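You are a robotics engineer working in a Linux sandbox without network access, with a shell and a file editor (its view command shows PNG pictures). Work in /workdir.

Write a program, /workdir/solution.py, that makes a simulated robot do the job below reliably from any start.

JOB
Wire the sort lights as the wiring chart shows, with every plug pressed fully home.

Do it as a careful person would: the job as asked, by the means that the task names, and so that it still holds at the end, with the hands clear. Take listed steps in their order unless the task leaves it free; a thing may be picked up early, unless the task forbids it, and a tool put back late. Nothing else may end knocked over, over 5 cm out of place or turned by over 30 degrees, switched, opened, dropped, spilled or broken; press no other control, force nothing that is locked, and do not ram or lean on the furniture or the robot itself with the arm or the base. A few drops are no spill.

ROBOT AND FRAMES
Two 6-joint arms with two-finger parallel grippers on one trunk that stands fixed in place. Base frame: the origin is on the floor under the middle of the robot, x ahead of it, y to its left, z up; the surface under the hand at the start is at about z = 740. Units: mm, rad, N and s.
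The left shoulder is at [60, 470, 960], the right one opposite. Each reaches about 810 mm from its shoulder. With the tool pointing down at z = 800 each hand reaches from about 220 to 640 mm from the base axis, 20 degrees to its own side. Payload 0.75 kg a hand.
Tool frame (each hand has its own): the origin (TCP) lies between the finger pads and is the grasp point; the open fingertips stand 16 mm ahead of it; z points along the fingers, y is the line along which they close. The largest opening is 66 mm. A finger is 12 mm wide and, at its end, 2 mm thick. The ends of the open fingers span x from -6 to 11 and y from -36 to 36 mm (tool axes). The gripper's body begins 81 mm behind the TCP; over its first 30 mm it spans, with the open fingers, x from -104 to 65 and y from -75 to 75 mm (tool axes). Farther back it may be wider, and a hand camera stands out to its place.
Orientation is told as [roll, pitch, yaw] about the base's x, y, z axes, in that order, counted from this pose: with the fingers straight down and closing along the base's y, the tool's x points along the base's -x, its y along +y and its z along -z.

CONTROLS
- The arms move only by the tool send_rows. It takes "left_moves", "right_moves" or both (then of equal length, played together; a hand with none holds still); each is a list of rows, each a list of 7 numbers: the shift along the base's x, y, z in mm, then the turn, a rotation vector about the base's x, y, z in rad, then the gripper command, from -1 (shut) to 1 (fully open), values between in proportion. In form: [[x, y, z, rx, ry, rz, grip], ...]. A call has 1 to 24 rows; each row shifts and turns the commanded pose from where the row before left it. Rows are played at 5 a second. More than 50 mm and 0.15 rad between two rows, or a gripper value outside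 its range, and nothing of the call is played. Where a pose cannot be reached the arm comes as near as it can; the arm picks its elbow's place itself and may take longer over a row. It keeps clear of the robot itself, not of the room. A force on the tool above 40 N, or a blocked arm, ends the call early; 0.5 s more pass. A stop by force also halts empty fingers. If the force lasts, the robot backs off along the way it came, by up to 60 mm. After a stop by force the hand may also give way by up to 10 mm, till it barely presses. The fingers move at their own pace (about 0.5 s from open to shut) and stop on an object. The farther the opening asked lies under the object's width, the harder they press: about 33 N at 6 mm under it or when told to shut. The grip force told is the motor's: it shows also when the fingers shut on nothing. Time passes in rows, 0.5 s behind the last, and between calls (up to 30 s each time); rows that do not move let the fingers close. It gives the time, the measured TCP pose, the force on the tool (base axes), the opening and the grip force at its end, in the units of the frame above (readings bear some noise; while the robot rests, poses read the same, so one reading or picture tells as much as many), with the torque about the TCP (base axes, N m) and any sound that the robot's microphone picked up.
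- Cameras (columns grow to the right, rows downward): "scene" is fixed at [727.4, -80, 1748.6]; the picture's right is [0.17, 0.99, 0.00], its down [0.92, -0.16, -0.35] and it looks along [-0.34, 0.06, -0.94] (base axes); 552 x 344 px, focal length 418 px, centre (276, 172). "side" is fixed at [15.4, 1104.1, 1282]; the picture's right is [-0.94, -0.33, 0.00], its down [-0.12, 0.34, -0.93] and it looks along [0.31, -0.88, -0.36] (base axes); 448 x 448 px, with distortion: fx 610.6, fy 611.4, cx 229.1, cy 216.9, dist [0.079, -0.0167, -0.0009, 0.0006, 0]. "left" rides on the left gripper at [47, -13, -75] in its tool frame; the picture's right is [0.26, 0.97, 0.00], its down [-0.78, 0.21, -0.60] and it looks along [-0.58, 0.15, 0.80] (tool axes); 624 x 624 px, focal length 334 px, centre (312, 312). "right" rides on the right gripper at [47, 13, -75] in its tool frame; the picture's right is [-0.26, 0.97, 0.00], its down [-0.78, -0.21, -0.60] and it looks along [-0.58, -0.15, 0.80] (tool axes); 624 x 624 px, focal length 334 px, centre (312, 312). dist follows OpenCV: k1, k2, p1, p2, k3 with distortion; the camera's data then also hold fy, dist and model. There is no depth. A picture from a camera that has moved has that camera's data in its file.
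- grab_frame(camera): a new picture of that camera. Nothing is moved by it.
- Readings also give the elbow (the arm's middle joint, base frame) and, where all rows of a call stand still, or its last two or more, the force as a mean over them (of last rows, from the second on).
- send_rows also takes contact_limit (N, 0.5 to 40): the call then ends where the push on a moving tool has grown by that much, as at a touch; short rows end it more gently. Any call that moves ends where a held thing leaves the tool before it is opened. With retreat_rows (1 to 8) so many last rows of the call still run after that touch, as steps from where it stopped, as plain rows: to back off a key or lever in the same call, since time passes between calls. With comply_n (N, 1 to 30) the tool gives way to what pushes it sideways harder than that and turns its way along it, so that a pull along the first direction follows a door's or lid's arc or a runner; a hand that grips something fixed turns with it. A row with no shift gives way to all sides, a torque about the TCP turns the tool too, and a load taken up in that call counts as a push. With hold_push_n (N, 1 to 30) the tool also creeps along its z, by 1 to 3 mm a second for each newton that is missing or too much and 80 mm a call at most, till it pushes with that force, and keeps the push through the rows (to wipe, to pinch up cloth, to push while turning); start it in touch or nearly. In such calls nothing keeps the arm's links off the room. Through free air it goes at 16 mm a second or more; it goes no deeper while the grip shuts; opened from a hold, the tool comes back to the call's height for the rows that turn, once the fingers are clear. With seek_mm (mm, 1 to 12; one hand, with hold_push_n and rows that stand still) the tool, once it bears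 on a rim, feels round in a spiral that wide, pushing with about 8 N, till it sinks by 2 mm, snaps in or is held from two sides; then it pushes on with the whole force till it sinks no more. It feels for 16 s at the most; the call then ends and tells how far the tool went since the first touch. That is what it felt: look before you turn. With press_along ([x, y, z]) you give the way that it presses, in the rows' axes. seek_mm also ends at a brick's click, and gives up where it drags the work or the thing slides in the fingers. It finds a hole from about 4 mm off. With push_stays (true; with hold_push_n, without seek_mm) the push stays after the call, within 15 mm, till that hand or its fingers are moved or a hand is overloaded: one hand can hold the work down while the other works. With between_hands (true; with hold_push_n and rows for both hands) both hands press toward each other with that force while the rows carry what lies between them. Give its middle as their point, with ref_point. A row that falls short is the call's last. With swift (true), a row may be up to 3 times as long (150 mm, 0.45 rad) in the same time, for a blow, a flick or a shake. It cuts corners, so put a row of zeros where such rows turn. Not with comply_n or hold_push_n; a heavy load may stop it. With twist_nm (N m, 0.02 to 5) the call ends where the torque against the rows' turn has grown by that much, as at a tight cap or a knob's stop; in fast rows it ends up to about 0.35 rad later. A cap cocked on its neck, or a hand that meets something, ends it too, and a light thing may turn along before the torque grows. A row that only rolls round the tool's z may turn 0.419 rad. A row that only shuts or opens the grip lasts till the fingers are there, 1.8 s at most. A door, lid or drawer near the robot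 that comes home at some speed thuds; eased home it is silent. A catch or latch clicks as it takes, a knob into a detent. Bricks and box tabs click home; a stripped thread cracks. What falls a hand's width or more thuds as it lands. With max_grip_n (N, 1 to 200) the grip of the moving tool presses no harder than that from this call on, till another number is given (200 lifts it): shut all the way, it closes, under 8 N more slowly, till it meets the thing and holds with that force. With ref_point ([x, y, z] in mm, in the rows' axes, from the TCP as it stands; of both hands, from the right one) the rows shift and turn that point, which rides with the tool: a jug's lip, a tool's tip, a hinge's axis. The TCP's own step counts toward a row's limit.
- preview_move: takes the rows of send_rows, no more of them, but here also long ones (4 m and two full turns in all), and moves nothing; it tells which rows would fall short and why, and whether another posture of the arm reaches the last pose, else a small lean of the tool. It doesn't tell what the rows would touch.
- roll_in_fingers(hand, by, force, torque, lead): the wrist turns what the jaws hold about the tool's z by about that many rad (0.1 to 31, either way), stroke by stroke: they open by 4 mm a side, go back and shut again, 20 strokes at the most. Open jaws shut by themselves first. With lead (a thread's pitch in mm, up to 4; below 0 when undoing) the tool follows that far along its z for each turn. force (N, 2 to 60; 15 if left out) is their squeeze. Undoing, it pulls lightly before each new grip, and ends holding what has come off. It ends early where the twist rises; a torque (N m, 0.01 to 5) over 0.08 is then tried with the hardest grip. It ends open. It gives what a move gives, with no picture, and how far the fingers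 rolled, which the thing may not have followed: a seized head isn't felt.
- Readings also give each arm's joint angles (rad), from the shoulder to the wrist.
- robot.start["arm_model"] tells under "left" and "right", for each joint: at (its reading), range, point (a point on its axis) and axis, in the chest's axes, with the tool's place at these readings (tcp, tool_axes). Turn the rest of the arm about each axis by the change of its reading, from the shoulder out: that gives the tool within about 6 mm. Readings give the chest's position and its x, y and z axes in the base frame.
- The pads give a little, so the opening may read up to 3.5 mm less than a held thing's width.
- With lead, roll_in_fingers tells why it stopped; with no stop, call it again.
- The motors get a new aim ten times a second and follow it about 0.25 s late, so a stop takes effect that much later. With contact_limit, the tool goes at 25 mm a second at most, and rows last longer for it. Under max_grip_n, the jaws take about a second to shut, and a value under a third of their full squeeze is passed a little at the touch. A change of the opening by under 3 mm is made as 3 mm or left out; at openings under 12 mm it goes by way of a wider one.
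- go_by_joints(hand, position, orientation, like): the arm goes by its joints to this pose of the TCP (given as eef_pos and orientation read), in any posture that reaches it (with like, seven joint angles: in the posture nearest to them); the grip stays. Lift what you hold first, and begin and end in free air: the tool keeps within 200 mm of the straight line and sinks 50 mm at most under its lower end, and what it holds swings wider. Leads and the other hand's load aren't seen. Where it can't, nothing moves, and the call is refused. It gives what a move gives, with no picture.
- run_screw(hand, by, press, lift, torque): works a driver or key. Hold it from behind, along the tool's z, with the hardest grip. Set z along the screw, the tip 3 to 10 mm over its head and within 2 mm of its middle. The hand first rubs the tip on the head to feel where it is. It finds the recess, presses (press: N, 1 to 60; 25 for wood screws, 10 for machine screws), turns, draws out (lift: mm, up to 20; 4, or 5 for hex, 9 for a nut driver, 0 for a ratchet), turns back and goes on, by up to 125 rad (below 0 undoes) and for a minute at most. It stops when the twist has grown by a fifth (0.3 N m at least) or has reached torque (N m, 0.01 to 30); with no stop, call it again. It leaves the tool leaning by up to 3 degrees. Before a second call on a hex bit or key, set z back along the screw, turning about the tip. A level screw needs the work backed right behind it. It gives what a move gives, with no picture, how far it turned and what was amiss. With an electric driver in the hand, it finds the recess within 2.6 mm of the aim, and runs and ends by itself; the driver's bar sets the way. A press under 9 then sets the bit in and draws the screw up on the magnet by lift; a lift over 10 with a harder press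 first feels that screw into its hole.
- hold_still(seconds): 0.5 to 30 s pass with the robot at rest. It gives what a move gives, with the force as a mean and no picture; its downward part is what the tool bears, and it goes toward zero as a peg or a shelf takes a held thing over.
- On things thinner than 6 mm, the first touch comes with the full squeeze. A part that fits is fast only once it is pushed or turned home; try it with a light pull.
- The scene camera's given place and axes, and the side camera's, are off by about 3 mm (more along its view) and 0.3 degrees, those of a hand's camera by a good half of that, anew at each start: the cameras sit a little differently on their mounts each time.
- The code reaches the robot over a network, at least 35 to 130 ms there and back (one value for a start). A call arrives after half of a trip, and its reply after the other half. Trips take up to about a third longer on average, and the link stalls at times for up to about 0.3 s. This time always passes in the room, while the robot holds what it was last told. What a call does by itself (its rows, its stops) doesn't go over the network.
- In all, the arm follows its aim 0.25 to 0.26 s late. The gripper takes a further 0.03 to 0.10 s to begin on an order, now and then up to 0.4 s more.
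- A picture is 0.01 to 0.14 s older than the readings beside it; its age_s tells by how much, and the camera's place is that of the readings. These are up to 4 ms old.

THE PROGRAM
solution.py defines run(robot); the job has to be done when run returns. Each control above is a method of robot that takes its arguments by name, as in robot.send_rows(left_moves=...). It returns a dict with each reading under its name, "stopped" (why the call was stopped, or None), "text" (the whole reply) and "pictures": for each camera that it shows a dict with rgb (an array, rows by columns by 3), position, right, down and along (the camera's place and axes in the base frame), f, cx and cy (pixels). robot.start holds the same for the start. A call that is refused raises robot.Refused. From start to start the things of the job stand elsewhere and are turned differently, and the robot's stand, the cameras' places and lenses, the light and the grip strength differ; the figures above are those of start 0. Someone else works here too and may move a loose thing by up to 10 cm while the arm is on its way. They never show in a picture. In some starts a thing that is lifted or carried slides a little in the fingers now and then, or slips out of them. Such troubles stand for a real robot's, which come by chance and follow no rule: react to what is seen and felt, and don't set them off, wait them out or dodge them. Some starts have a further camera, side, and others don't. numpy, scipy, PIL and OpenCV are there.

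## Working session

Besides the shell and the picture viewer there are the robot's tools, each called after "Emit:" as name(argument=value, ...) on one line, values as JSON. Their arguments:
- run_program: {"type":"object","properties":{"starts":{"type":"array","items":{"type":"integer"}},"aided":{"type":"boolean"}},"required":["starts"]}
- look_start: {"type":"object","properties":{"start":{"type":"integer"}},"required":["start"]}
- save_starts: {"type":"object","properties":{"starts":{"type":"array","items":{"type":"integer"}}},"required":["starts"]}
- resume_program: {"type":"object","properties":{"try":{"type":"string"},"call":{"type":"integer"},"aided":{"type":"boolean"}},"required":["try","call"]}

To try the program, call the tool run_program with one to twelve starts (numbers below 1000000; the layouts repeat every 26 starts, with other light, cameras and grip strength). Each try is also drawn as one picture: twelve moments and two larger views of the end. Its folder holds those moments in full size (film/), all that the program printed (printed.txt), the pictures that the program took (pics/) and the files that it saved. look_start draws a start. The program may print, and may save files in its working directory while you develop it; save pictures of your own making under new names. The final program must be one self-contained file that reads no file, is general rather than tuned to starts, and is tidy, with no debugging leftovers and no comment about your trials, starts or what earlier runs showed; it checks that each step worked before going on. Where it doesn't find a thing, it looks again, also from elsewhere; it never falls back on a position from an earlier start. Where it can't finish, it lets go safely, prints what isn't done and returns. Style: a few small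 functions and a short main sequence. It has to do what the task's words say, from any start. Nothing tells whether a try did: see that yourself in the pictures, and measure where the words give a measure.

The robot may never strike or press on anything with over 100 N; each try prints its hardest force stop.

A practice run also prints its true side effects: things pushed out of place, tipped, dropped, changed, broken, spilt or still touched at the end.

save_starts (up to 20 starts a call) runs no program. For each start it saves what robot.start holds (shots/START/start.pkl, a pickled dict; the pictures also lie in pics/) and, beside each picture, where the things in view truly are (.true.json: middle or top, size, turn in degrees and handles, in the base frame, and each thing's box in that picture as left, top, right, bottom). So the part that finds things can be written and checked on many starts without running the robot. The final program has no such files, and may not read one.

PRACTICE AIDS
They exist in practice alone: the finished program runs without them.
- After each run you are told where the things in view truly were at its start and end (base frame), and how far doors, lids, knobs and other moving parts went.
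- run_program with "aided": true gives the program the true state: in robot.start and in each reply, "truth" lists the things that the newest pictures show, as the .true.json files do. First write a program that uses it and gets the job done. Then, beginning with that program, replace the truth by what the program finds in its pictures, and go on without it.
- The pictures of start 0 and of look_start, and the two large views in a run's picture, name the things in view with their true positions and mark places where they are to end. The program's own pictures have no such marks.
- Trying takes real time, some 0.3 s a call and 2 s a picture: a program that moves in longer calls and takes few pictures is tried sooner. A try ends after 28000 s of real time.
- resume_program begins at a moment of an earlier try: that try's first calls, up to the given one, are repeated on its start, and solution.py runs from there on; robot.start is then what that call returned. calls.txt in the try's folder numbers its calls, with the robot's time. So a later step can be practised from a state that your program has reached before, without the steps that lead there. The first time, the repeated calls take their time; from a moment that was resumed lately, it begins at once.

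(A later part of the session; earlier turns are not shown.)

Emit:
run_program(starts=[62,64,82,86])

```text
start 62: the program ran to its end; ended at 890 s after 772 calls; force stops 0; side effects: none; picture: runs/032_start62/film.png
truly, at the start (base frame, mm): power lead middle [273.0, 395.0, 743.0]; power plug middle [377.0, 407.0, 746.0], turned -98.0 degrees; power plug middle [370.0, 355.0, 746.0], turned -98.0 degrees; scanner lead middle [286.0, 112.0, 743.0]; scanner plug middle [388.0, 135.0, 746.0], turned -92.0 degrees; scanner plug middle [387.0, 83.0, 746.0], turned -92.0 degrees; link lead middle [288.0, 488.0, 743.0]; link plug middle [381.0, 542.0, 747.0], turned -74.0 degrees; link plug middle [395.0, 492.0, 747.0], turned -74.0 degrees; link lead middle [275.0, 272.0, 743.0]; link plug middle [382.0, 263.0, 747.0], turned -109.0 degrees; link plug middle [366.0, 213.0, 747.0], turned -109.0 degrees; link lead middle [278.0, -4.0, 743.0]; link plug middle [381.0, 28.0, 747.0], turned -86.0 degrees; link plug middle [384.0, -24.0, 747.0], turned -86.0 degrees; link lead middle [315.0, -141.0, 743.0]
truly, at the end (base frame, mm): power lead middle [514.0, 427.0, 827.0]; power plug middle [505.0, 520.0, 796.0], turned 86.0 degrees; power plug middle [505.0, 342.0, 796.0], turned 91.0 degrees; scanner lead middle [540.0, 362.0, 829.0]; scanner plug middle [505.0, 292.0, 797.0], turned 89.0 degrees; scanner plug middle [506.0, 430.0, 797.0], turned -90.0 degrees; link lead middle [512.0, 155.0, 845.0]; link plug middle [505.0, 242.0, 794.0], turned 89.0 degrees; link plug middle [505.0, 173.0, 794.0], turned 90.0 degrees; link lead middle [555.0, 116.0, 871.0]; link plug middle [505.0, 74.0, 794.0], turned 90.0 degrees; link plug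 middle [505.0, 128.0, 794.0], turned 90.0 degrees; link lead middle [548.0, 17.0, 878.0]; link plug middle [505.0, -24.0, 794.0], turned 90.0 degrees; link plug middle [505.0, 30.0, 794.0], turned 90.0 degrees; link lead middle [558.0, -86.0, 858.0]
All leads are wired and their plugs are home.

start 64: the program ran to its end; ended at 1867 s after 1584 calls; force stops 30, the hardest at 79 N; side effects: none; picture: runs/032_start64/film.png
truly, at the start (base frame, mm): power lead middle [332.0, 242.0, 743.0]; power plug middle [429.0, 283.0, 746.0], turned -82.0 degrees; power plug middle [436.0, 231.0, 746.0], turned -82.0 degrees; scanner lead middle [312.0, 8.0, 745.0]; scanner plug middle [410.0, 45.0, 746.0], turned -83.0 degrees; scanner plug middle [416.0, -7.0, 746.0], turned -84.0 degrees; link lead middle [322.0, 373.0, 743.0]; link plug middle [427.0, 396.0, 747.0], turned -92.0 degrees; link plug middle [425.0, 344.0, 747.0], turned -92.0 degrees; link lead middle [333.0, 117.0, 743.0]; link plug middle [416.0, 185.0, 747.0], turned -65.0 degrees; link plug middle [438.0, 138.0, 747.0], turned -65.0 degrees; link lead middle [320.0, -58.0, 744.0]; link plug middle [426.0, -61.0, 747.0], turned -107.0 degrees; link plug middle [414.0, -112.0, 747.0], turned -105.0 degrees; link lead middle [280.0, -201.0, 743.0]
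truly, at the end (base frame, mm): power lead middle [546.0, 314.0, 837.0]; power plug middle [555.0, 242.0, 796.0], turned 90.0 degrees; power plug middle [555.0, 420.0, 796.0], turned 90.0 degrees; scanner lead middle [590.0, 266.0, 806.0]; scanner plug middle [554.0, 330.0, 797.0], turned -90.0 degrees; scanner plug middle [555.0, 192.0, 797.0], turned 90.0 degrees; link lead middle [535.0, 82.0, 795.0]; link plug middle [555.0, 72.0, 794.0], turned 90.0 degrees; link plug middle [555.0, 142.0, 794.0], turned -90.0 degrees; link lead middle [602.0, -15.0, 873.0]; link plug middle [555.0, -26.0, 794.0], turned 90.0 degrees; link plug middle [555.0, 28.0, 794.0], turned 90.0 degrees; link lead middle [526.0, -101.0, 797.0]; link plug middle [555.0, -124.0, 794.0], turned 89.0 degrees; link plug middle [555.0, -70.0, 794.0], turned 91.0 degrees; link lead middle [555.0, -237.0, 814.0]
ed one
D OUT - BUZZER IN: stopped (right hand): the force on the tool passed its limit at 63 N (the readings are from after the stop); the commanded pose is now the measured one
lifting the right hand: stopped in row 2 (right hand): the force on the tool passed its limit at 49 N (the readings are from after the stop); the commanded pose is now the measured one
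D OUT - BUZZER IN: stopped (right hand): the force on the tool passed its limit at 56 N (the readings are from after the stop); the commanded pose is now the measured one
lifting the right hand: stopped in row 3 (right hand): the force on the tool passed its limit at 51 N (the readings are from after the stop); the commanded pose is now the measured one
D OUT - BUZZER IN: stopped (right hand): the force on the tool passed its limit at 79 N (the readings are from after the stop); the commanded pose is now the measured one
lifting the right hand: stopped in row 3 (right hand): the force on the tool passed its limit at 50 N (the readings are from after the stop); the commanded pose is now the measured one
D OUT - BUZZER IN: stopped (right hand): the force on the tool passed its limit at 53 N (the readings are from after the stop); the commanded pose is now the measured one
lifting the right hand: stopped in row 3 (right hand): the force on the tool passed its limit at 54 N (the readings are from after the stop); the commanded pose is now the measured one
D OUT - BUZZER IN: stopped (right hand): the force on the tool passed its limit at 62 N (the readings are from after the stop); the commanded pose is now the measured one
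lifting the right hand: stopped in row 3 (right hand): the force on the tool passed its limit at 51 N (the readings are from after the stop); the commanded pose is now the measured one
D OUT - BUZZER IN: stopped (right hand): the force on the tool passed its limit at 53 N (the readings are from after the stop); the commanded pose is now the measured one
CONTROLLER OUT - A IN: this hand cannot bring the plug to its socket as it holds it
SCANNER DATA - CONTROLLER DATA: this hand cannot bring the plug to its socket as it holds it
SCANNER DATA - CONTROLLER DATA: this hand cannot bring the plug to its socket as it holds it
SCANNER DATA - CONTROLLER DATA: this hand cannot bring the plug to its socket as it holds it
SCANNER DATA - CONTROLLER DATA: this hand cannot bring the plug to its socket as it holds it
C OUT: the plug has not stayed in C OUT
All leads are wired and their plugs are home.

start 82: the program crashed; ended at 922 s after 825 calls; force stops 0; side effects: none; picture: runs/032_start82/film.png
truly, at the start (base frame, mm): power lead middle [356.0, 330.0, 743.0]; power plug middle [461.0, 340.0, 746.0], turned -99.0 degrees; power plug middle [453.0, 289.0, 746.0], turned -99.0 degrees; scanner lead middle [327.0, 59.0, 743.0]; scanner plug middle [403.0, 132.0, 746.0], turned -60.0 degrees; scanner plug middle [429.0, 87.0, 746.0], turned -60.0 degrees; link lead middle [326.0, 438.0, 743.0]; link plug middle [433.0, 449.0, 747.0], turned -98.0 degrees; link plug middle [425.0, 398.0, 747.0], turned -98.0 degrees; link lead middle [376.0, 168.0, 743.0]; link plug middle [470.0, 218.0, 747.0], turned -73.0 degrees; link plug middle [485.0, 168.0, 747.0], turned -73.0 degrees; link lead middle [328.0, -38.0, 744.0]; link plug middle [427.0,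 4.0, 747.0], turned -81.0 degrees; link plug middle [435.0, -47.0, 747.0], turned -81.0 degrees; link lead middle [264.0, -78.0, 743.0]
truly, at the end (base frame, mm): power lead middle [357.0, 330.0, 743.0]; power plug middle [461.0, 340.0, 746.0], turned -99.0 degrees; power plug middle [454.0, 288.0, 746.0], turned -98.0 degrees; scanner lead middle [327.0, 59.0, 743.0]; scanner plug middle [403.0, 132.0, 746.0], turned -60.0 degrees; scanner plug middle [429.0, 87.0, 746.0], turned -61.0 degrees; link lead middle [601.0, 170.0, 875.0]; link plug middle [555.0, 122.0, 794.0], turned 91.0 degrees; link plug middle [555.0, 192.0, 794.0], turned 91.0 degrees; link lead middle [545.0, 22.0, 805.0]; link plug middle [555.0, 24.0, 794.0], turned 90.0 degrees; link plug middle [555.0, 78.0, 794.0], turned -90.0 degrees; link lead middle [600.0, -25.0, 865.0]; link plug middle [555.0, -20.0, 794.0], turned 90.0 degrees; link plug middle [555.0, -74.0, 794.0], turned 90.0 degrees; link lead middle [525.0, -104.0, 811.0]
C OUT - D IN: this hand cannot bring the plug to its socket as it holds it
C OUT - D IN: this hand cannot bring the plug to its socket as it holds it
C OUT - D IN: this hand cannot bring the plug to its socket as it holds it
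C OUT - D IN: this hand cannot bring the plug to its socket as it holds it
A OUT - B IN: the plug does not find the socket A OUT
CONTROLLER OUT - A IN: this hand cannot bring the plug to its socket as it holds it
Traceback (most recent call last):
  File "solution.py", line 1677, in run
    connect(cell, kind, names)
    ~~~~~~~^^^^^^^^^^^^^^^^^^^
  File "solution.py", line 1635, in connect
    plug_in(cell, kind, waiting, anchor)
    ~~~~~~~^^^^^^^^^^^^^^^^^^^^^^^^^^^^^
  File "solution.py", line 1568, in plug_in
    grasp = plan_grasp(cell, find_free_end(cell, kind, anchor) if anchor else find_lead(cell, kind, names), names)
                                                                              ~~~~~~~~~^^^^^^^^^^^^^^^^^^^
  File "solution.py", line 1029, in find_lead
    plugs = [measured(cell, plug) for plug in known() if plug in found and same_place(plug, known()[0], 75)]
                                                                                            ~~~~~~~^^^
IndexError: list index out of range

start 86: the program ran to its end; ended at 917 s after 812 calls; force stops 1, the hardest at 45 N; side effects: none; picture: runs/032_start86/film.png
truly, at the start (base frame, mm): power lead middle [347.0, 355.0, 744.0]; power plug middle [442.0, 319.0, 746.0], turned -126.0 degrees; power plug middle [419.0, 277.0, 746.0], turned -126.0 degrees; scanner lead middle [333.0, 97.0, 743.0]; scanner plug middle [436.0, 119.0, 746.0], turned -92.0 degrees; scanner plug middle [434.0, 67.0, 746.0], turned -92.0 degrees; link lead middle [366.0, 425.0, 745.0]; link plug middle [467.0, 462.0, 747.0], turned -83.0 degrees; link plug middle [472.0, 411.0, 747.0], turned -83.0 degrees; link lead middle [346.0, 178.0, 743.0]; link plug middle [446.0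, 218.0, 747.0], turned -82.0 degrees; link plug middle [453.0, 167.0, 747.0], turned -82.0 degrees; link lead middle [343.0, -7.0, 743.0]; link plug middle [448.0, 17.0, 747.0], turned -91.0 degrees; link plug middle [447.0, -35.0, 747.0], turned -91.0 degrees; link lead middle [300.0, -93.0, 743.0]
truly, at the end (base frame, mm): power lead middle [541.0, 356.0, 812.0]; power plug middle [555.0, 470.0, 796.0], turned 89.0 degrees; power plug middle [555.0, 292.0, 796.0], turned 88.0 degrees; scanner lead middle [595.0, 318.0, 875.0]; scanner plug middle [555.0, 241.0, 797.0], turned 91.0 degrees; scanner plug middle [555.0, 380.0, 797.0], turned 90.0 degrees; link lead middle [536.0, 134.0, 794.0]; link plug middle [555.0, 122.0, 794.0], turned 91.0 degrees; link plug middle [555.0, 192.0, 794.0], turned -90.0 degrees; link lead middle [573.0, 28.0, 830.0]; link plug middle [555.0, 24.0, 794.0], turned 90.0 degrees; link plug middle [555.0, 78.0, 794.0], turned -90.0 degrees; link lead middle [598.0, -10.0, 832.0]; link plug middle [555.0, -73.0, 794.0], turned 89.0 degrees; link plug middle [555.0, -20.0, 794.0], turned 90.0 degrees; link lead middle [544.0, -91.0, 837.0]
CONTROLLER OUT - A IN: this hand cannot bring the plug to its socket as it holds it
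pressing in CONTROLLER DC: stopped in row 2 (left hand): the force on the tool passed its limit at 45 N (the readings are from after the stop); the commanded pose is now the measured one
All leads are wired and their plugs are home.
```

```bash
cd /workdir; ls runs | tail -5; grep -an "TROUBLE\|ANEW\|AGAIN\|SEATED\|LAY DOWN\|PLAN\|HEARD heard: [^s]" runs/032_start64/log.txt | cut -c1-175 | head -90
```

```text
031_start60
032_start62
032_start64
032_start82
032_start86
56:PLAN ['B OUT', 'C IN'] right 60 [413.2 -111.2 747.9] [-15.2 -4.1 -1.4] 0.84 0.00 [1.02 0.76 1.63 -0.86 0.81 -1.21] 0.16
117:SEATED B OUT 116.50
150:PLAN ['C IN'] right 56 [456.0 -6.0 749.6] [82.2 -4.0 92.7] 0.81 1.00 [0.71 0.88 1.37 0.91 0.56 1.71] 11.95
165:TROUBLE holding stopped in row 17 (right hand): the held thing left the tool; the commanded pose is now the measured one 0.00
166:TROUBLE stopped in row 17 (right hand): the held thing left the tool; the commanded pose is now the measured one
176:PLAN ['C IN'] left 84 [473.4 58.3 749.7] [114.2 7.0 90.5] 0.85 0.82 [0.78 1.11 0.73 0.03 1.28 -0.39] 20.19
190:TROUBLE holding this hand cannot bring the plug to its socket as it holds it 12.90
191:LAY DOWN [475.1 58.1 749.7] [113.6 10.6 89.8] [113.6 10.6 89.8]
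194:TROUBLE this hand cannot bring the plug to its socket as it holds it
223:PLAN ['C IN'] left 80 [473.0 56.8 752.3] [112.9 11.8 97.0] 0.69 0.23 [0.78 1.09 0.76 0.04 1.26 -0.41] 14.62
238:TROUBLE holding this hand cannot bring the plug to its socket as it holds it 12.80
239:LAY DOWN [366.5 -95.4 747.0] [180.0 -0.0 0.0] [180.0 25.0 147.0]
244:TROUBLE this hand cannot bring the plug to its socket as it holds it
252:PLAN ['C IN'] right 64 [359.1 -99.9 750.2] [-159.1 4.0 -17.4] 0.85 0.03 [0.81 0.97 1.07 0.17 1.48 0.40] 0.95
266:TROUBLE holding this hand cannot bring the plug to its socket as it holds it 20.40
267:LAY DOWN [366.5 -95.4 747.0] [180.0 -0.0 0.0] [180.0 -0.0 0.0]
272:TROUBLE this hand cannot bring the plug to its socket as it holds it
280:PLAN ['C IN'] right 56 [365.6 -94.0 750.5] [-173.6 2.2 -27.2] 0.83 0.08 [0.74 1.10 0.86 0.32 1.66 0.58] 5.28
293:TROUBLE holding this hand cannot bring the plug to its socket as it holds it 20.60
294:LAY DOWN [366.6 -125.3 747.0] [180.0 -0.0 0.0] [180.0 -0.0 0.0]
299:TROUBLE this hand cannot bring the plug to its socket as it holds it
307:PLAN ['C IN'] right 60 [365.1 -123.0 750.8] [-159.1 3.6 28.1] 0.79 0.10 [0.76 0.99 1.06 0.18 1.55 0.36] 1.31
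320:TROUBLE holding this hand cannot bring the plug to its socket as it holds it 20.60
321:LAY DOWN [366.6 -125.3 747.0] [180.0 -0.0 0.0] [180.0 0.0 0.0]
326:TROUBLE this hand cannot bring the plug to its socket as it holds it
334:PLAN ['C IN'] right 68 [365.8 -119.4 751.0] [-163.7 3.6 -26.8] 0.85 0.08 [0.77 0.88 1.24 0.16 1.34 0.43] 4.38
347:TROUBLE holding this hand cannot bring the plug to its socket as it holds it 20.20
348:LAY DOWN [366.6 -125.4 747.0] [180.0 -0.0 0.0] [180.0 0.0 0.0]
353:TROUBLE this hand cannot bring the plug to its socket as it holds it
355:ANEW B OUT
378:HEARD heard: pop
423:SEATED B OUT 385.90
446:PLAN ['C IN'] right 72 [383.7 -58.8 747.8] [163.2 -3.9 -5.1] 0.80 0.00 [0.76 1.01 0.99 0.34 1.37 0.95] 3.57
500:SEATED C IN 450.30
510:PLAN ['C OUT', 'D IN'] right 60 [387.5 -181.7 748.2] [-5.1 -4.5 -2.4] 0.79 0.00 [0.97 0.57 2.06 -1.23 0.57 -0.98] 0.16
562:SEATED C OUT 508.50
570:PLAN ['D IN'] right 64 [455.9 -214.1 749.9] [-97.7 -3.8 -12.9] 0.78 0.05 [0.72 0.99 1.07 -0.33 1.51 -0.61] 1.69
583:TROUBLE holding this hand cannot bring the plug to its socket as it holds it 20.60
584:LAY DOWN [364.4 -185.2 747.0] [-145.0 -0.0 0.0] [-145.0 -0.0 0.0]
589:TROUBLE this hand cannot bring the plug to its socket as it holds it
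597:PLAN ['D IN'] right 56 [369.7 -188.3 747.1] [-142.8 -0.4 -1.5] 0.90 0.00 [0.71 0.99 1.12 0.04 1.65 0.06] 0.00
657:SEATED D IN 588.00
667:PLAN ['D OUT', 'BUZZER IN'] right 56 [425.6 -255.9 748.8] [-113.7 10.8 1.3] 0.87 0.14 [0.63 0.81 1.42 -0.20 1.30 -0.43] 1.63
720:SEATED D OUT 642.70
738:PLAN ['BUZZER IN'] right 60 [496.4 -147.3 756.6] [177.5 22.8 58.1] 0.64 0.54 [0.60 1.01 0.92 0.08 1.34 0.62] 7.30
914:TROUBLE holding the plug does not find the socket BUZZER IN 15.80
915:LAY DOWN [397.0 -297.9 747.0] [180.0 -0.0 0.0] [180.0 15.0 0.0]
921:TROUBLE the arm has not arrived
924:TROUBLE stopped (right hand): the force on the tool passed its limit at 49 N (the readings are from after the stop); the commanded pose is now the measured one
927:TROUBLE stopped (right hand): the force on the tool passed its limit at 49 N (the readings are from after the stop); the commanded pose is now the measured one
930:TROUBLE stopped (right hand): the force on the tool passed its limit at 51 N (the readings are from after the stop); the commanded pose is now the measured one
933:TROUBLE stopped (right hand): the force on the tool passed its limit at 52 N (the readings are from after the stop); the commanded pose is now the measured one
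936:TROUBLE stopped (right hand): the force on the tool passed its limit at 51 N (the readings are from after the stop); the commanded pose is now the measured one
939:TROUBLE stopped (right hand): the force on the tool passed its limit at 51 N (the readings are from after the stop); the commanded pose is now the measured one
941:ANEW D OUT
964:HEARD heard: pop
970:TROUBLE holding stopped (right hand): the arm was blocked; the commanded pose is now the measured one 15.80
971:LAY DOWN [394.0 -239.2 747.0] [0.000 -0.000 0.000] [0.000 -0.000 0.000]
973:TROUBLE stopped (right hand): the force on the tool passed its limit at 40 N (the readings are from after the stop); the commanded pose is now the measured one
976:TROUBLE stopped (right hand): the force on the tool passed its limit at 55 N (the readings are from after the stop); the commanded pose is now the measured one
979:TROUBLE stopped (right hand): the force on the tool passed its limit at 54 N (the readings are from after the stop); the commanded pose is now the measured one
982:TROUBLE stopped (right hand): the force on the tool passed its limit at 59 N (the readings are from after the stop); the commanded pose is now the measured one
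985:TROUBLE stopped (right hand): the force on the tool passed its limit at 53 N (the readings are from after the stop); the commanded pose is now the measured one
988:TROUBLE stopped (right hand): the force on the tool passed its limit at 52 N (the readings are from after the stop); the commanded pose is now the measured one
991:TROUBLE stopped (right hand): the force on the tool passed its limit at 63 N (the readings are from after the stop); the commanded pose is now the measured one
994:TROUBLE stopped (right hand): the force on the tool passed its limit at 56 N (the readings are from after the stop); the commanded pose is now the measured one
997:TROUBLE stopped (right hand): the force on the tool passed its limit at 79 N (the readings are from after the stop); the commanded pose is now the measured one
1000:TROUBLE stopped (right hand): the force on the tool passed its limit at 53 N (the readings are from after the stop); the commanded pose is now the measured one
1003:TROUBLE stopped (right hand): the force on the tool passed its limit at 62 N (the readings are from after the stop); the commanded pose is now the measured one
1006:TROUBLE stopped (right hand): the force on the tool passed its limit at 53 N (the readings are from after the stop); the commanded pose is now the measured one
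1007:HEARD heard: pop
1014:PLAN ['D OUT', 'BUZZER IN'] right 60 [497.9 -222.0 758.3] [-170.6 31.3 14.1] 0.84 0.15 [0.51 0.77 1.38 -0.01 1.00 0.36] 2.71
1115:SEATED D OUT 1020.40
1118:HEARD heard: thud
1124:PLAN ['BUZZER IN'] right 56 [454.4 -300.1 750.2] [124.2 13.8 0.3] 0.75 0.00 [0.23 0.68 1.67 0.40 1.00 0.95] 0.00
1174:SEATED BUZZER IN 1073.10
1183:PLAN ['A OUT', 'B IN'] left 52 [438.6 137.9 747.4] [25.9 0.6 2.2] 0.83 0.00 [0.98 0.79 1.57 -0.86 0.89 -1.11] 0.16
1235:SEATED A OUT 1126.40
1243:PLAN ['B IN'] right 64 [395.4 -43.9 750.3] [166.9 11.6 -13.3] 0.76 0.33 [0.81 1.03 0.91 0.23 1.36 0.98] 5.34
1298:SEATED B IN 1180.60
1309:PLAN ['CONTROLLER OUT', 'A IN'] left 52 [425.1 397.9 747.9] [-1.21 1.65 -2.60] 0.83 0.00 [0.28 0.43 2.49 -2.74 0.44 -0.15] 1.77
1372:SEATED A IN 1252.60
1380:PLAN ['CONTROLLER OUT'] left 64 [418.9 193.2 749.9] [139.2 4.0 92.9] 0.78 0.82 [0.66 0.92 1.17 0.01 1.43 -0.07] 11.04
1393:TROUBLE holding this hand cannot bring the plug to its socket as it holds it 12.80
1394:LAY DOWN [365.8 108.7 747.0] [180.0 -0.0 0.0] [180.0 25.0 147.0]
1399:TROUBLE this hand cannot bring the plug to its socket as it holds it
1407:PLAN ['CONTROLLER OUT'] left 64 [373.6 120.9 747.5] [147.1 2.8 0.3] 0.87 0.00 [0.79 1.00 1.03 0.12 1.50 0.17] 0.64
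1453:SEATED CONTROLLER OUT 1327.60
1462:PLAN ['SCANNER DATA', 'CONTROLLER DATA'] right 60 [387.0 -11.3 750.8] [131.2 -1.0 102.4] 0.78 0.51 [0.74 1.00 1.07 0.61 1.16 1.33] 6.27
1476:TROUBLE holding this hand cannot bring the plug to its socket as it holds it 16.90
```

```bash
cd /workdir; tail -22 runs/032_start82/log.txt | cut -c1-200; grep -a "^look" runs/032_start82/log.txt | head -6 | cut -c1-260
```

```text
  back 13 [1.41 -0.16 0.55] [-2.3, 1.5, 16.7] 8.30 True
  back 18 [0.87 0.27 -0.88] [-1.8, 0.9, 22.2] 8.30 True
  back 22 [0.86 0.34 -0.87] [-0.7, 0.9, 26.6] 8.30 True
  back 24 [0.84 0.32 -0.97] [-0.3, 1.3, 27.7] 8.30 True
  rock [0.0 6.0 0.0] [0.84 0.32 -0.97] [0.3, 1.5, 29.9] 8.30 True
  row 77 105 0.27 [-0.10 -0.05 0.39] [-0.030 -0.002 0.029]
socket CONTROLLER OUT [0.10 0.03 -0.36] [-0.029 -0.005 0.026]
KEEP 87 stand
standing CONTROLLER OUT 0.52 1.00 [-0.50 0.13 -1.21] [-1.05 -0.95 0.40]
SEATED CONTROLLER OUT 912.50
CHECK 818 step 912.50
jump left [473.2 171.0 872.7] [0.85 0.49 1.72 -0.97 0.83 1.96] [-0.004 0.000 -0.001 0.007 0.001 -0.009] 914.60
jump left [436.5 149.1 882.5] [0.81 0.48 1.54 -0.33 1.00 1.78] [0.002 -0.003 0.005 -0.000 -0.000 -0.001] 916.10
jump left [399.8 127.1 892.3] [0.67 0.50 1.46 0.30 1.18 1.59] [0.000 0.001 -0.005 -0.004 0.010 -0.000] 917.60
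  row 85 127 1.37 [-0.03 -0.48 -0.17] [-0.105 0.218 -0.001]
KEEP 88 look
look [388.8 110.1 749.0] 0.96 ('s', 409, 136, 30, 1.21) ('s', 430, 88, 30, 1.11) ('p', 454, 287, -10, 1.22)
  lying 0.53 748 [30. -2.  9.] 0.52 748 [30. -2.  9.] 0.49 754 [30. 14. 75.] 0.52 753 [30. 10. 75.]
jump left [408.8 156.4 872.4] [0.63 0.42 1.66 0.28 0.94 2.04] [0.002 -0.001 -0.001 -0.005 0.004 -0.003] 921.40
  row 22 31 1.71 [-0.02 -0.54 -0.22] [-0.241 0.044 -0.122]
KEEP 89 look
look [408.9 135.6 749.0] 1.00 ('p', 454, 289, -10, 1.24)
look [422.5 464.1 740.0] 0.96 ('l', 433, 446, -10, 1.33) ('l', 424, 394, -10, 1.32)
look [422.5 294.1 740.0] 0.94 ('l', 468, 216, 20, 1.33) ('l', 423, 398, -10, 1.31) ('l', 430, 449, -10, 1.26) ('p', 454, 287, -10, 1.3) ('p', 462, 339, -10, 1.3)
look [422.5 124.1 740.0] 0.96 ('l', 485, 169, 20, 1.34) ('l', 470, 219, 20, 1.33) ('s', 403, 135, 40, 1.01) ('p', 452, 289, -10, 1.3) ('p', 461, 340, -10, 1.26)
look [422.3 -45.9 740.0] 0.96 ('l', 427, 4, 10, 1.33) ('l', 436, -47, 10, 1.32) ('l', 364, -38, 10, 1.31) ('l', 370, -89, 10, 1.3) ('l', 407, -233, 0, 1.29)
look [422.2 -215.9 740.0] 0.96 ('l', 404, -237, 0, 1.33) ('l', 410, -288, 0, 1.32)
look [401.2 -21.9 749.0] 0.96 ('l', 436, -46, 10, 1.32) ('l', 428, 5, 10, 1.32) ('l', 364, -37, 10, 1.3) ('l', 371, -88, 10, 1.26)
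```

```bash
cd /workdir; sed -n "720,775p" runs/032_start64/log.txt | cut -c1-175; echo ...; sed -n "895,1016p" runs/032_start64/log.txt | cut -c1-150
```

```text
SEATED D OUT 642.70
CHECK 522 step 642.70
jump right [402.3 -290.7 923.9] [0.68 0.09 2.00 -0.50 0.98 -1.66] [0.000 -0.011 0.004 -0.002 0.003 0.005] 646.90
  row 69 84 0.63 [-0.07 -0.14 0.52] [0.011 0.034 0.105]
KEEP 63 look
look [446.9 -314.3 747.0] 0.94
  merits
jump right [413.4 -240.7 916.9] [0.76 0.22 1.84 -0.49 1.04 -1.60] [-0.002 -0.008 0.007 0.005 -0.000 -0.001] 650.10
  row 55 74 0.43 [0.215 0.245 0.174] [-0.012 0.032 0.116]
KEEP 64 look
look [457.9 -264.4 740.0] 0.94
  merits
jump right [403.4 -120.7 916.9] [0.96 0.48 1.43 -0.46 1.25 -1.50] [-0.003 -0.005 0.007 0.004 -0.002 -0.001] 652.10
  row 77 100 0.23 [0.110 0.287 -0.121] [0.057 0.010 0.031]
KEEP 65 look
look [447.9 -144.4 740.0] 0.94 ('l', 498, -147, 180, 1.09) ('s', 390, -18, 120, 1.14)
  merits (np.float64(3.0), 1)
  lying 0.60 752 [177.  10. -19.] 0.59 752 [177.  12. -19.] 0.49 751 [177.  -6.  84.] 0.64 757 [177.  23.  58.]
PLAN ['BUZZER IN'] right 60 [496.4 -147.3 756.6] [177.5 22.8 58.1] 0.64 0.54 [0.60 1.01 0.92 0.08 1.34 0.62] 7.30
jump right [509.3 -147.8 862.0] [0.59 0.91 0.77 0.08 1.58 0.63] [0.002 0.000 0.003 -0.000 0.003 -0.001] 655.30
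follow right 2 [507.0 -147.7 805.1] [0.59 0.96 0.87 0.08 1.43 0.63] [0.000 0.012 -0.027 0.001 0.020 -0.003] 656.30
  row 0 19 0.00 [0.000 0.000 0.000] [0.000 0.000 0.000]
  lying 0.28 750 [179.   6. -22.] 0.26 753 [179.  17. -17.] 0.30 752 [178. -11.  67.] 0.26 754 [178.  17.  59.]
  lying 0.54 763 [178.  41. -31.] 0.55 764 [178.  44. -33.] 0.28 756 [174. -29.  74.] 0.64 764 [178.  46.  38.]
KEEP 66 near
near 0.64 [486.9 -142.9 763.8] [178.2 46.0 38.4] was [496.4 -147.3 756.6] [177.5 22.8 58.1]
follow right 5 [482.6 -142.7 797.4] [0.72 0.70 1.44 -0.26 0.84 0.92] [-0.001 0.006 -0.008 0.009 0.011 -0.002] 658.50
follow right 2 [485.4 -142.8 787.8] [0.72 0.72 1.43 -0.26 0.83 0.92] [0.001 -0.002 -0.002 0.002 0.010 0.002] 659.50
  settle [-1.27 -1.01 3.80]
  settle [1.41 0.80 1.24]
  settle [0.81 1.00 -0.17]
follow right 3 [488.7 -142.9 776.3] [0.72 0.75 1.42 -0.27 0.81 0.92] [0.001 -0.003 0.000 0.001 0.005 -0.001] 662.20
picked 16.30 33.00 [17.1 -0.4 20.5] 60 0.10 59.93
CARRY BUZZER IN 0 None 0 
follow right 3 [486.5 -141.7 837.6] [0.72 0.64 1.40 -0.24 0.94 0.88] [-0.001 0.007 -0.002 0.007 0.007 -0.010] 664.40
jump right [517.8 -237.0 869.0] [0.45 0.35 1.93 0.23 0.20 0.24] [0.003 -0.001 -0.003 -0.007 0.007 0.000] 666.20
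REFUSED right [0.45 0.35 1.93 0.22 0.21 0.24] [0.40 0.47 2.13 0.69 -0.54 -0.39] [550.4 -331.3 843.8]
follow right 6 [550.4 -331.3 843.8] [0.40 0.47 2.13 0.69 -0.54 -0.39] [0.011 0.001 -0.010 -0.011 0.027 -0.007] 668.10
CHECK 542 hover 668.10
  row 41 55 1.55 [-1.05 -0.00 0.14] [-0.046 0.011 0.010]
KEEP 67 held
held 0.41 [-0.3 0.7 -5.7] [0.5 -5.7 0.9]
socket BUZZER IN [0.91 0.05 -0.15] [-0.038 0.010 0.011]
follow right 4 [543.3 -331.1 827.8] [0.41 0.55 2.18 0.54 -0.74 -0.21] [0.009 -0.006 -0.002 -0.014 0.012 -0.000] 670.00
follow right 4 [543.3 -331.1 821.8] [0.41 0.56 2.17 0.53 -0.76 -0.20] [0.011 -0.006 -0.001 -0.006 0.008 -0.003] 671.40
  settle [-1.0 7.9 4.3]
  settle [-0.8 5.3 0.6]
  settle [-0.8 5.2 0.5]
  settle [-0.84 4.67 0.34]
  settle [-0.48 4.31 0.38]
  settle [-0.48 4.21 0.38]
  settle [-0.38 4.21 0.38]
  settle [-0.05 4.10 0.20]
  probe [0.000 0.000 0.000] 6 [0.65 4.39 0.23] [-0.16 -0.05 0.93] [0.7, 2.0, 6.5] False
  probe [0.000 0.000 0.000] 11 [0.92 4.90 0.21] [-0.27 0.01 1.44] [-5.7, 0.0, 17.9] False
follow right 2 [541.3 -331.2 827.8] [0.42 0.54 2.19 0.54 -0.75 -0.21] [0.004 -0.004 -0.003 -0.017 0.013 -0.002] 682.60
...
  settle [-0.13 2.15 0.03]
  settle [-0.91 2.10 -0.83]
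  settle [-0.96 1.14 -1.27]
  settle [-0.96 1.14 -1.27]
  probe [-6.0 -0.3 0.0] 6 [-4.41 0.79 0.02] [-0.32 -0.16 0.10] [-7.9, -2.6, 13.3] False
  probe [-6.0 -0.3 0.0] 11 [-3.60 0.89 -0.07] [-0.39 -0.17 -0.05] [-11.9, -4.7, 21.5] False
follow right 3 [548.0 -331.8 825.9] [0.40 0.60 2.18 0.44 -0.87 -0.10] [0.009 0.002 -0.001 -0.001 0.003 -0.010] 808.10
follow right 3 [548.0 -331.8 819.9] [0.40 0.62 2.18 0.43 -0.88 -0.09] [0.009 -0.001 -0.008 0.004 0.012 -0.012] 809.30
  settle [0.5 5.3 2.7]
  settle [0.31 3.91 0.24]
  settle [1.80 3.05 1.74]
  settle [-0.62 2.51 -1.16]
  settle [-0.41 2.03 -1.12]
  settle [-0.73 -0.13 -1.45]
  settle [-2.00 2.72 -1.56]
  settle [-0.61 3.01 -1.62]
  probe [6.0 0.3 0.0] 6 [7.3 3.8 0.1] [-0.43 0.08 0.58] [-11.3, -3.8, 13.8] False
  probe [6.0 0.3 0.0] 11 [7.7 3.9 0.0] [-0.82 0.04 0.63] [-10.1, -3.8, 20.5] False
follow right 4 [542.0 -332.1 839.9] [0.41 0.54 2.21 0.45 -0.85 -0.12] [0.003 0.005 -0.009 -0.012 0.008 -0.007] 821.00
TROUBLE holding the plug does not find the socket BUZZER IN 15.80
LAY DOWN [397.0 -297.9 747.0] [180.0 -0.0 0.0] [180.0 15.0 0.0]
follow right 3 [534.2 -328.1 899.1] [0.42 0.34 2.25 0.53 -0.70 -0.23] [0.022 0.010 0.000 -0.001 0.008 -0.017] 822.50
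jump right [534.2 -328.1 899.1] [0.42 0.34 2.25 0.53 -0.70 -0.23] [0.020 0.001 0.000 -0.002 0.012 -0.004] 823.30
jump right [488.5 -311.3 868.2] [0.36 0.21 2.23 0.39 -0.07 -0.04] [0.001 -0.008 0.001 -0.039 0.004 0.039] 824.90
jump right [446.7 -304.6 839.8] [0.34 0.27 2.05 0.25 0.55 0.15] [0.010 -0.010 -0.004 0.010 -0.013 0.007] 826.40
jump right [404.8 -297.9 811.4] [0.40 0.51 1.74 0.12 1.16 0.35] [0.005 -0.022 -0.035 0.029 -0.048 0.030] 827.80
TROUBLE the arm has not arrived
CHECK 717 step 830.30
jump right [427.5 -286.9 930.0] [0.46 0.41 1.46 -0.01 1.56 -0.05] [-0.014 0.018 0.026 0.056 -0.173 0.223] 831.90
TROUBLE stopped (right hand): the force on the tool passed its limit at 49 N (the readings are from after the stop); the commanded pose is now the mea
CHECK 719 step 832.70
jump right [427.5 -286.9 930.0] [0.46 0.41 1.46 -0.01 1.56 -0.05] [-0.006 0.020 0.006 0.035 -0.158 0.179] 834.20
TROUBLE stopped (right hand): the force on the tool passed its limit at 49 N (the readings are from after the stop); the commanded pose is now the mea
CHECK 721 step 835.00
jump right [427.5 -286.9 930.0] [0.46 0.41 1.46 -0.01 1.56 -0.05] [0.001 0.025 -0.016 0.022 -0.142 0.143] 836.40
TROUBLE stopped (right hand): the force on the tool passed its limit at 51 N (the readings are from after the stop); the commanded pose is now the mea
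CHECK 723 step 837.20
jump right [427.5 -286.9 930.0] [0.46 0.41 1.46 -0.01 1.56 -0.05] [0.001 0.025 -0.016 0.010 -0.132 0.132] 838.70
TROUBLE stopped (right hand): the force on the tool passed its limit at 52 N (the readings are from after the stop); the commanded pose is now the mea
CHECK 725 step 839.50
jump right [427.5 -286.9 930.0] [0.46 0.41 1.46 -0.01 1.56 -0.05] [0.001 0.025 -0.016 0.009 -0.132 0.129] 840.90
TROUBLE stopped (right hand): the force on the tool passed its limit at 51 N (the readings are from after the stop); the commanded pose is now the mea
CHECK 727 step 841.70
jump right [427.5 -286.9 930.0] [0.46 0.41 1.46 -0.01 1.56 -0.05] [0.003 0.025 -0.016 0.007 -0.133 0.124] 843.20
TROUBLE stopped (right hand): the force on the tool passed its limit at 51 N (the readings are from after the stop); the commanded pose is now the mea
CHECK 729 step 844.00
ANEW D OUT
jump right [474.5 -268.6 891.9] [0.34 0.26 1.89 0.42 0.69 -0.20] [0.001 -0.005 -0.003 -0.005 0.011 -0.001] 846.00
jump right [492.7 -266.6 870.2] [0.42 0.26 2.12 0.77 0.07 -0.44] [-0.003 -0.001 -0.001 -0.004 0.008 -0.005] 847.40
jump right [511.0 -264.6 848.5] [0.62 0.43 2.11 1.12 -0.54 -0.67] [-0.001 -0.005 0.001 0.007 0.007 -0.009] 848.90
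  row 51 83 0.54 [-0.46 0.26 0.19] [0.003 0.051 0.046]
socket D OUT [0.48 -0.35 -0.07] [0.002 0.046 0.043]
KEEP 70 stand
standing D OUT 0.45 1.00 [0.31 0.85 0.36] [0.93 1.28 -1.47]
socket D OUT [0.48 -0.35 -0.07] [0.002 0.046 0.043]
follow right 6 [539.7 -264.9 815.4] [0.57 0.57 2.01 1.01 -0.54 -0.58] [-0.002 -0.003 0.005 -0.011 0.009 0.011] 852.00
  settle [-4.08 0.14 2.07]
  settle [-0.80 0.82 -1.25]
  settle [0.68 0.69 -1.55]
follow right 3 [552.9 -264.9 806.5] [0.55 0.61 1.96 0.99 -0.53 -0.58] [0.007 0.000 0.002 0.010 0.003 0.001] 854.90
  pull 6 [-1.17 0.92 -0.68] [2.8, 2.1, -10.4] 15.80
  pull 8 [-1.28 1.08 -0.60] [4.7, 2.8, -16.0] 15.80
  pull 10 [-0.87 1.37 -0.71] [3.2, 3.5, -16.8] 15.80
  pull 12 [-1.20 1.34 0.59] [6.3, 2.7, -17.5] 15.80
  pull 14 [-1.11 1.74 1.89] [-0.9, 2.6, -16.6] 15.80
  pull 16 [-1.20 1.86 2.01] [2.2, 3.0, -19.0] 15.80
  pull 18 [-1.20 1.86 1.90] [1.0, 3.0, -19.1] 15.80
  pull 20 [-1.00 2.07 2.21] [-0.8, 0.9, -22.1] 15.80
  pull 22 [-0.43 2.40 3.45] [-3.2, -1.2, -19.7] 15.80
HEARD heard: pop
  pull 24 [1.5 3.5 7.8] [-2.4, 2.4, -18.8] 15.90
  pull 26 [13.2 5.6 45.7] [0.1, 3.1, -10.7] 15.80
CARRY D OUT 0 [343.0 -294.5 740.0] 0 
follow right 3 [557.3 -259.3 912.2] [0.57 0.38 1.97 1.20 -0.53 -0.91] [0.003 0.094 -0.004 0.011 0.010 -0.011] 868.60
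jump right [557.3 -259.3 912.2] [0.57 0.38 1.97 1.20 -0.53 -0.91] [0.004 0.089 -0.003 0.014 0.012 -0.017] 869.30
TROUBLE holding stopped (right hand): the arm was blocked; the commanded pose is now the measured one 15.80
LAY DOWN [394.0 -239.2 747.0] [0.000 -0.000 0.000] [0.000 -0.000 0.000]
jump right [541.9 -258.9 923.3] [0.59 0.32 1.96 1.49 -0.49 -1.23] [0.001 0.116 0.000 -0.026 0.008 0.026] 871.50
TROUBLE stopped (right hand): the force on the tool passed its limit at 40 N (the readings are from after the stop); the commanded pose is now the mea
CHECK 755 step 874.90
jump right [328.5 -275.2 884.4] [0.87 0.05 2.21 -0.56 0.91 -1.38] [-0.27 0.34 -0.22 1.74 -1.15 0.02] 876.90
TROUBLE stopped (right hand): the force on the tool passed its limit at 55 N (the readings are from after the stop); the commanded pose is now the mea
CHECK 758 step 880.50
jump right [449.6 -245.0 876.1] [0.47 0.18 2.18 0.70 0.17 -1.48] [0.06 0.19 -0.17 0.51 -0.33 0.01] 882.20
TROUBLE stopped (right hand): the force on the tool passed its limit at 54 N (the readings are from after the stop); the commanded pose is now the mea
CHECK 761 step 885.00
jump right [450.5 -250.6 875.1] [0.44 0.18 2.16 0.72 0.24 -1.58] [0.06 0.19 -0.17 0.63 -0.32 -0.09] 886.70
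TROUBLE stopped (right hand): the force on the tool passed its limit at 59 N (the readings are from after the stop); the commanded pose is now the mea
CHECK 764 step 888.60
jump right [457.5 -248.6 872.0] [0.42 0.21 2.15 0.96 0.24 -1.78] [0.07 0.16 -0.16 0.58 -0.29 -0.10] 890.10
TROUBLE stopped (right hand): the force on the tool passed its limit at 53 N (the readings are from after the stop); the commanded pose is now the mea
CHECK 767 step 892.00
jump right [450.8 -249.4 871.2] [0.40 0.20 2.16 1.00 0.30 -1.90] [0.07 0.17 -0.17 0.70 -0.30 -0.15] 893.50
TROUBLE stopped (right hand): the force on the tool passed its limit at 52 N (the readings are from after the stop); the commanded pose is now the mea
CHECK 770 step 896.70
jump right [457.0 -248.2 870.1] [0.41 0.22 2.14 0.95 0.29 -1.79] [0.05 0.15 -0.15 0.58 -0.24 -0.12] 898.20
TROUBLE stopped (right hand): the force on the tool passed its limit at 63 N (the readings are from after the stop); the commanded pose is now the mea
CHECK 773 step 900.40
jump right [459.7 -246.3 872.8] [0.42 0.22 2.09 0.67 0.33 -1.52] [0.03 0.15 -0.12 0.50 -0.27 0.02] 901.90
TROUBLE stopped (right hand): the force on the tool passed its limit at 56 N (the readings are from after the stop); the commanded pose is now the mea
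CHECK 776 step 903.80
jump right [452.2 -257.1 879.3] [0.40 0.25 1.92 0.33 0.69 -0.73] [0.02 0.12 0.00 0.41 -0.45 -0.24] 905.30
TROUBLE stopped (right hand): the force on the tool passed its limit at 79 N (the readings are from after the stop); the commanded pose is now the mea
CHECK 779 step 908.70
jump right [450.5 -256.4 878.0] [0.41 0.27 1.89 0.30 0.75 -0.64] [0.01 0.12 0.01 0.30 -0.46 -0.10] 910.30
TROUBLE stopped (right hand): the force on the tool passed its limit at 53 N (the readings are from after the stop); the commanded pose is now the mea
CHECK 782 step 913.60
jump right [377.5 -280.7 890.1] [0.59 0.32 1.75 -0.11 1.34 -0.41] [-0.17 0.08 0.11 0.57 -0.95 -0.12] 915.20
TROUBLE stopped (right hand): the force on the tool passed its limit at 62 N (the readings are from after the stop); the commanded pose is now the mea
CHECK 785 step 918.50
jump right [377.5 -280.7 890.1] [0.59 0.32 1.75 -0.11 1.34 -0.41] [-0.17 0.09 0.08 0.48 -0.88 0.02] 920.10
TROUBLE stopped (right hand): the force on the tool passed its limit at 53 N (the readings are from after the stop); the commanded pose is now the mea
HEARD heard: pop
CHECK 788 step 923.00
jump right [377.5 -280.7 890.1] [0.59 0.32 1.75 -0.11 1.34 -0.41] [-0.004 0.000 0.001 -0.001 -0.005 -0.006] 925.00
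  row 74 123 1.03 [0.14 0.46 -0.26] [-0.116 0.144 0.022]
KEEP 71 look
look [367.0 -297.9 747.0] 0.94 ('l', 502, -220, -160, 1.18)
  lying 0.84 758 [-171.   31.   14.] 0.83 758 [-171.   31.   14.] 0.80 758 [-170.   29.  129.] 0.79 759 [-170.   28.  117.]
PLAN ['D OUT', 'BUZZER IN'] right 60 [497.9 -222.0 758.3] [-170.6 31.3 14.1] 0.84 0.15 [0.51 0.77 1.38 -0.01 1.00 0.36] 2.71
jump right [501.6 -221.4 864.9] [0.51 0.61 1.32 -0.01 1.21 0.36] [0.001 0.000 -0.000 0.000 0.008 -0.002] 929.20
follow right 3 [502.0 -221.4 807.9] [0.51 0.70 1.37 -0.01 1.08 0.36] [0.000 -0.003 -0.002 -0.003 0.009 0.004] 930.40
```

```bash
cd /workdir; ls runs/032_start64/film; grep -an "KEEP" runs/032_start64/log.txt | awk -F: '$1>660 && $1<1030' | tr '\n' ' '; python3 dev/k.py -c 2 -s 624 032_start82 88-89; cp dev/a.png dev/b.png
```

```text
00_0s.png
01_55s.png
02_105s.png
03_174s.png
04_276s.png
05_426s.png
06_683s.png
07_841s.png
08_1036s.png
09_1275s.png
10_1570s.png
11_1867s.png
663:KEEP 58 look 672:KEEP 59 near 689:KEEP 60 held 702:KEEP 61 stand 718:KEEP 62 stand 724:KEEP 63 look 729:KEEP 64 look 734:KEEP 65 look 744:KEEP 66 near 760:KEEP 67 held 801:KEEP 68 held 854:KEEP 69 held 947:KEEP 70 stand 1011:KEEP 71 look 1019:KEEP 72 near 
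```

View /workdir/runs/032_start64/film.png

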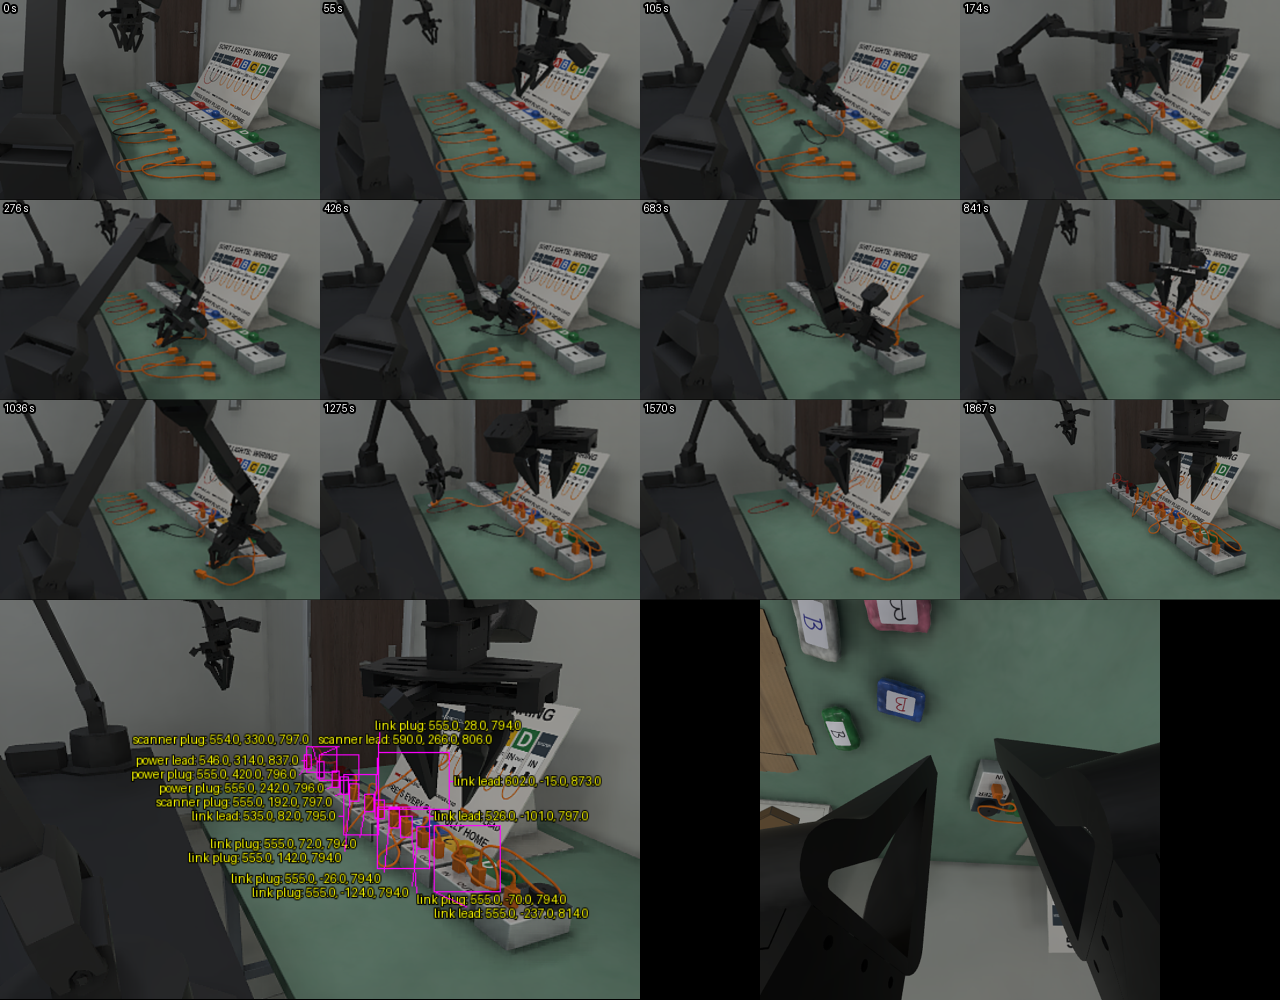

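```bash
cd /workdir; python3 dev/k.py -c 4 -s 450 032_start64 58-59 62-72; python3 - <<'E'
import cv2,numpy as np
a=[cv2.imread(f'/workdir/runs/032_start64/film/{n}.png') for n in ('06_683s','07_841s')]
print(a[0].shape)
h,w=a[0].shape[:2]
cv2.imwrite('/workdir/dev/c.png',np.hstack([cv2.resize((255*(x[:,int(w*.35):]/255)**.7).astype(np.uint8),None,fx=2,fy=2,interpolation=cv2.INTER_CUBIC) for x in a]))
E
```

```text
(400, 640, 3)
```

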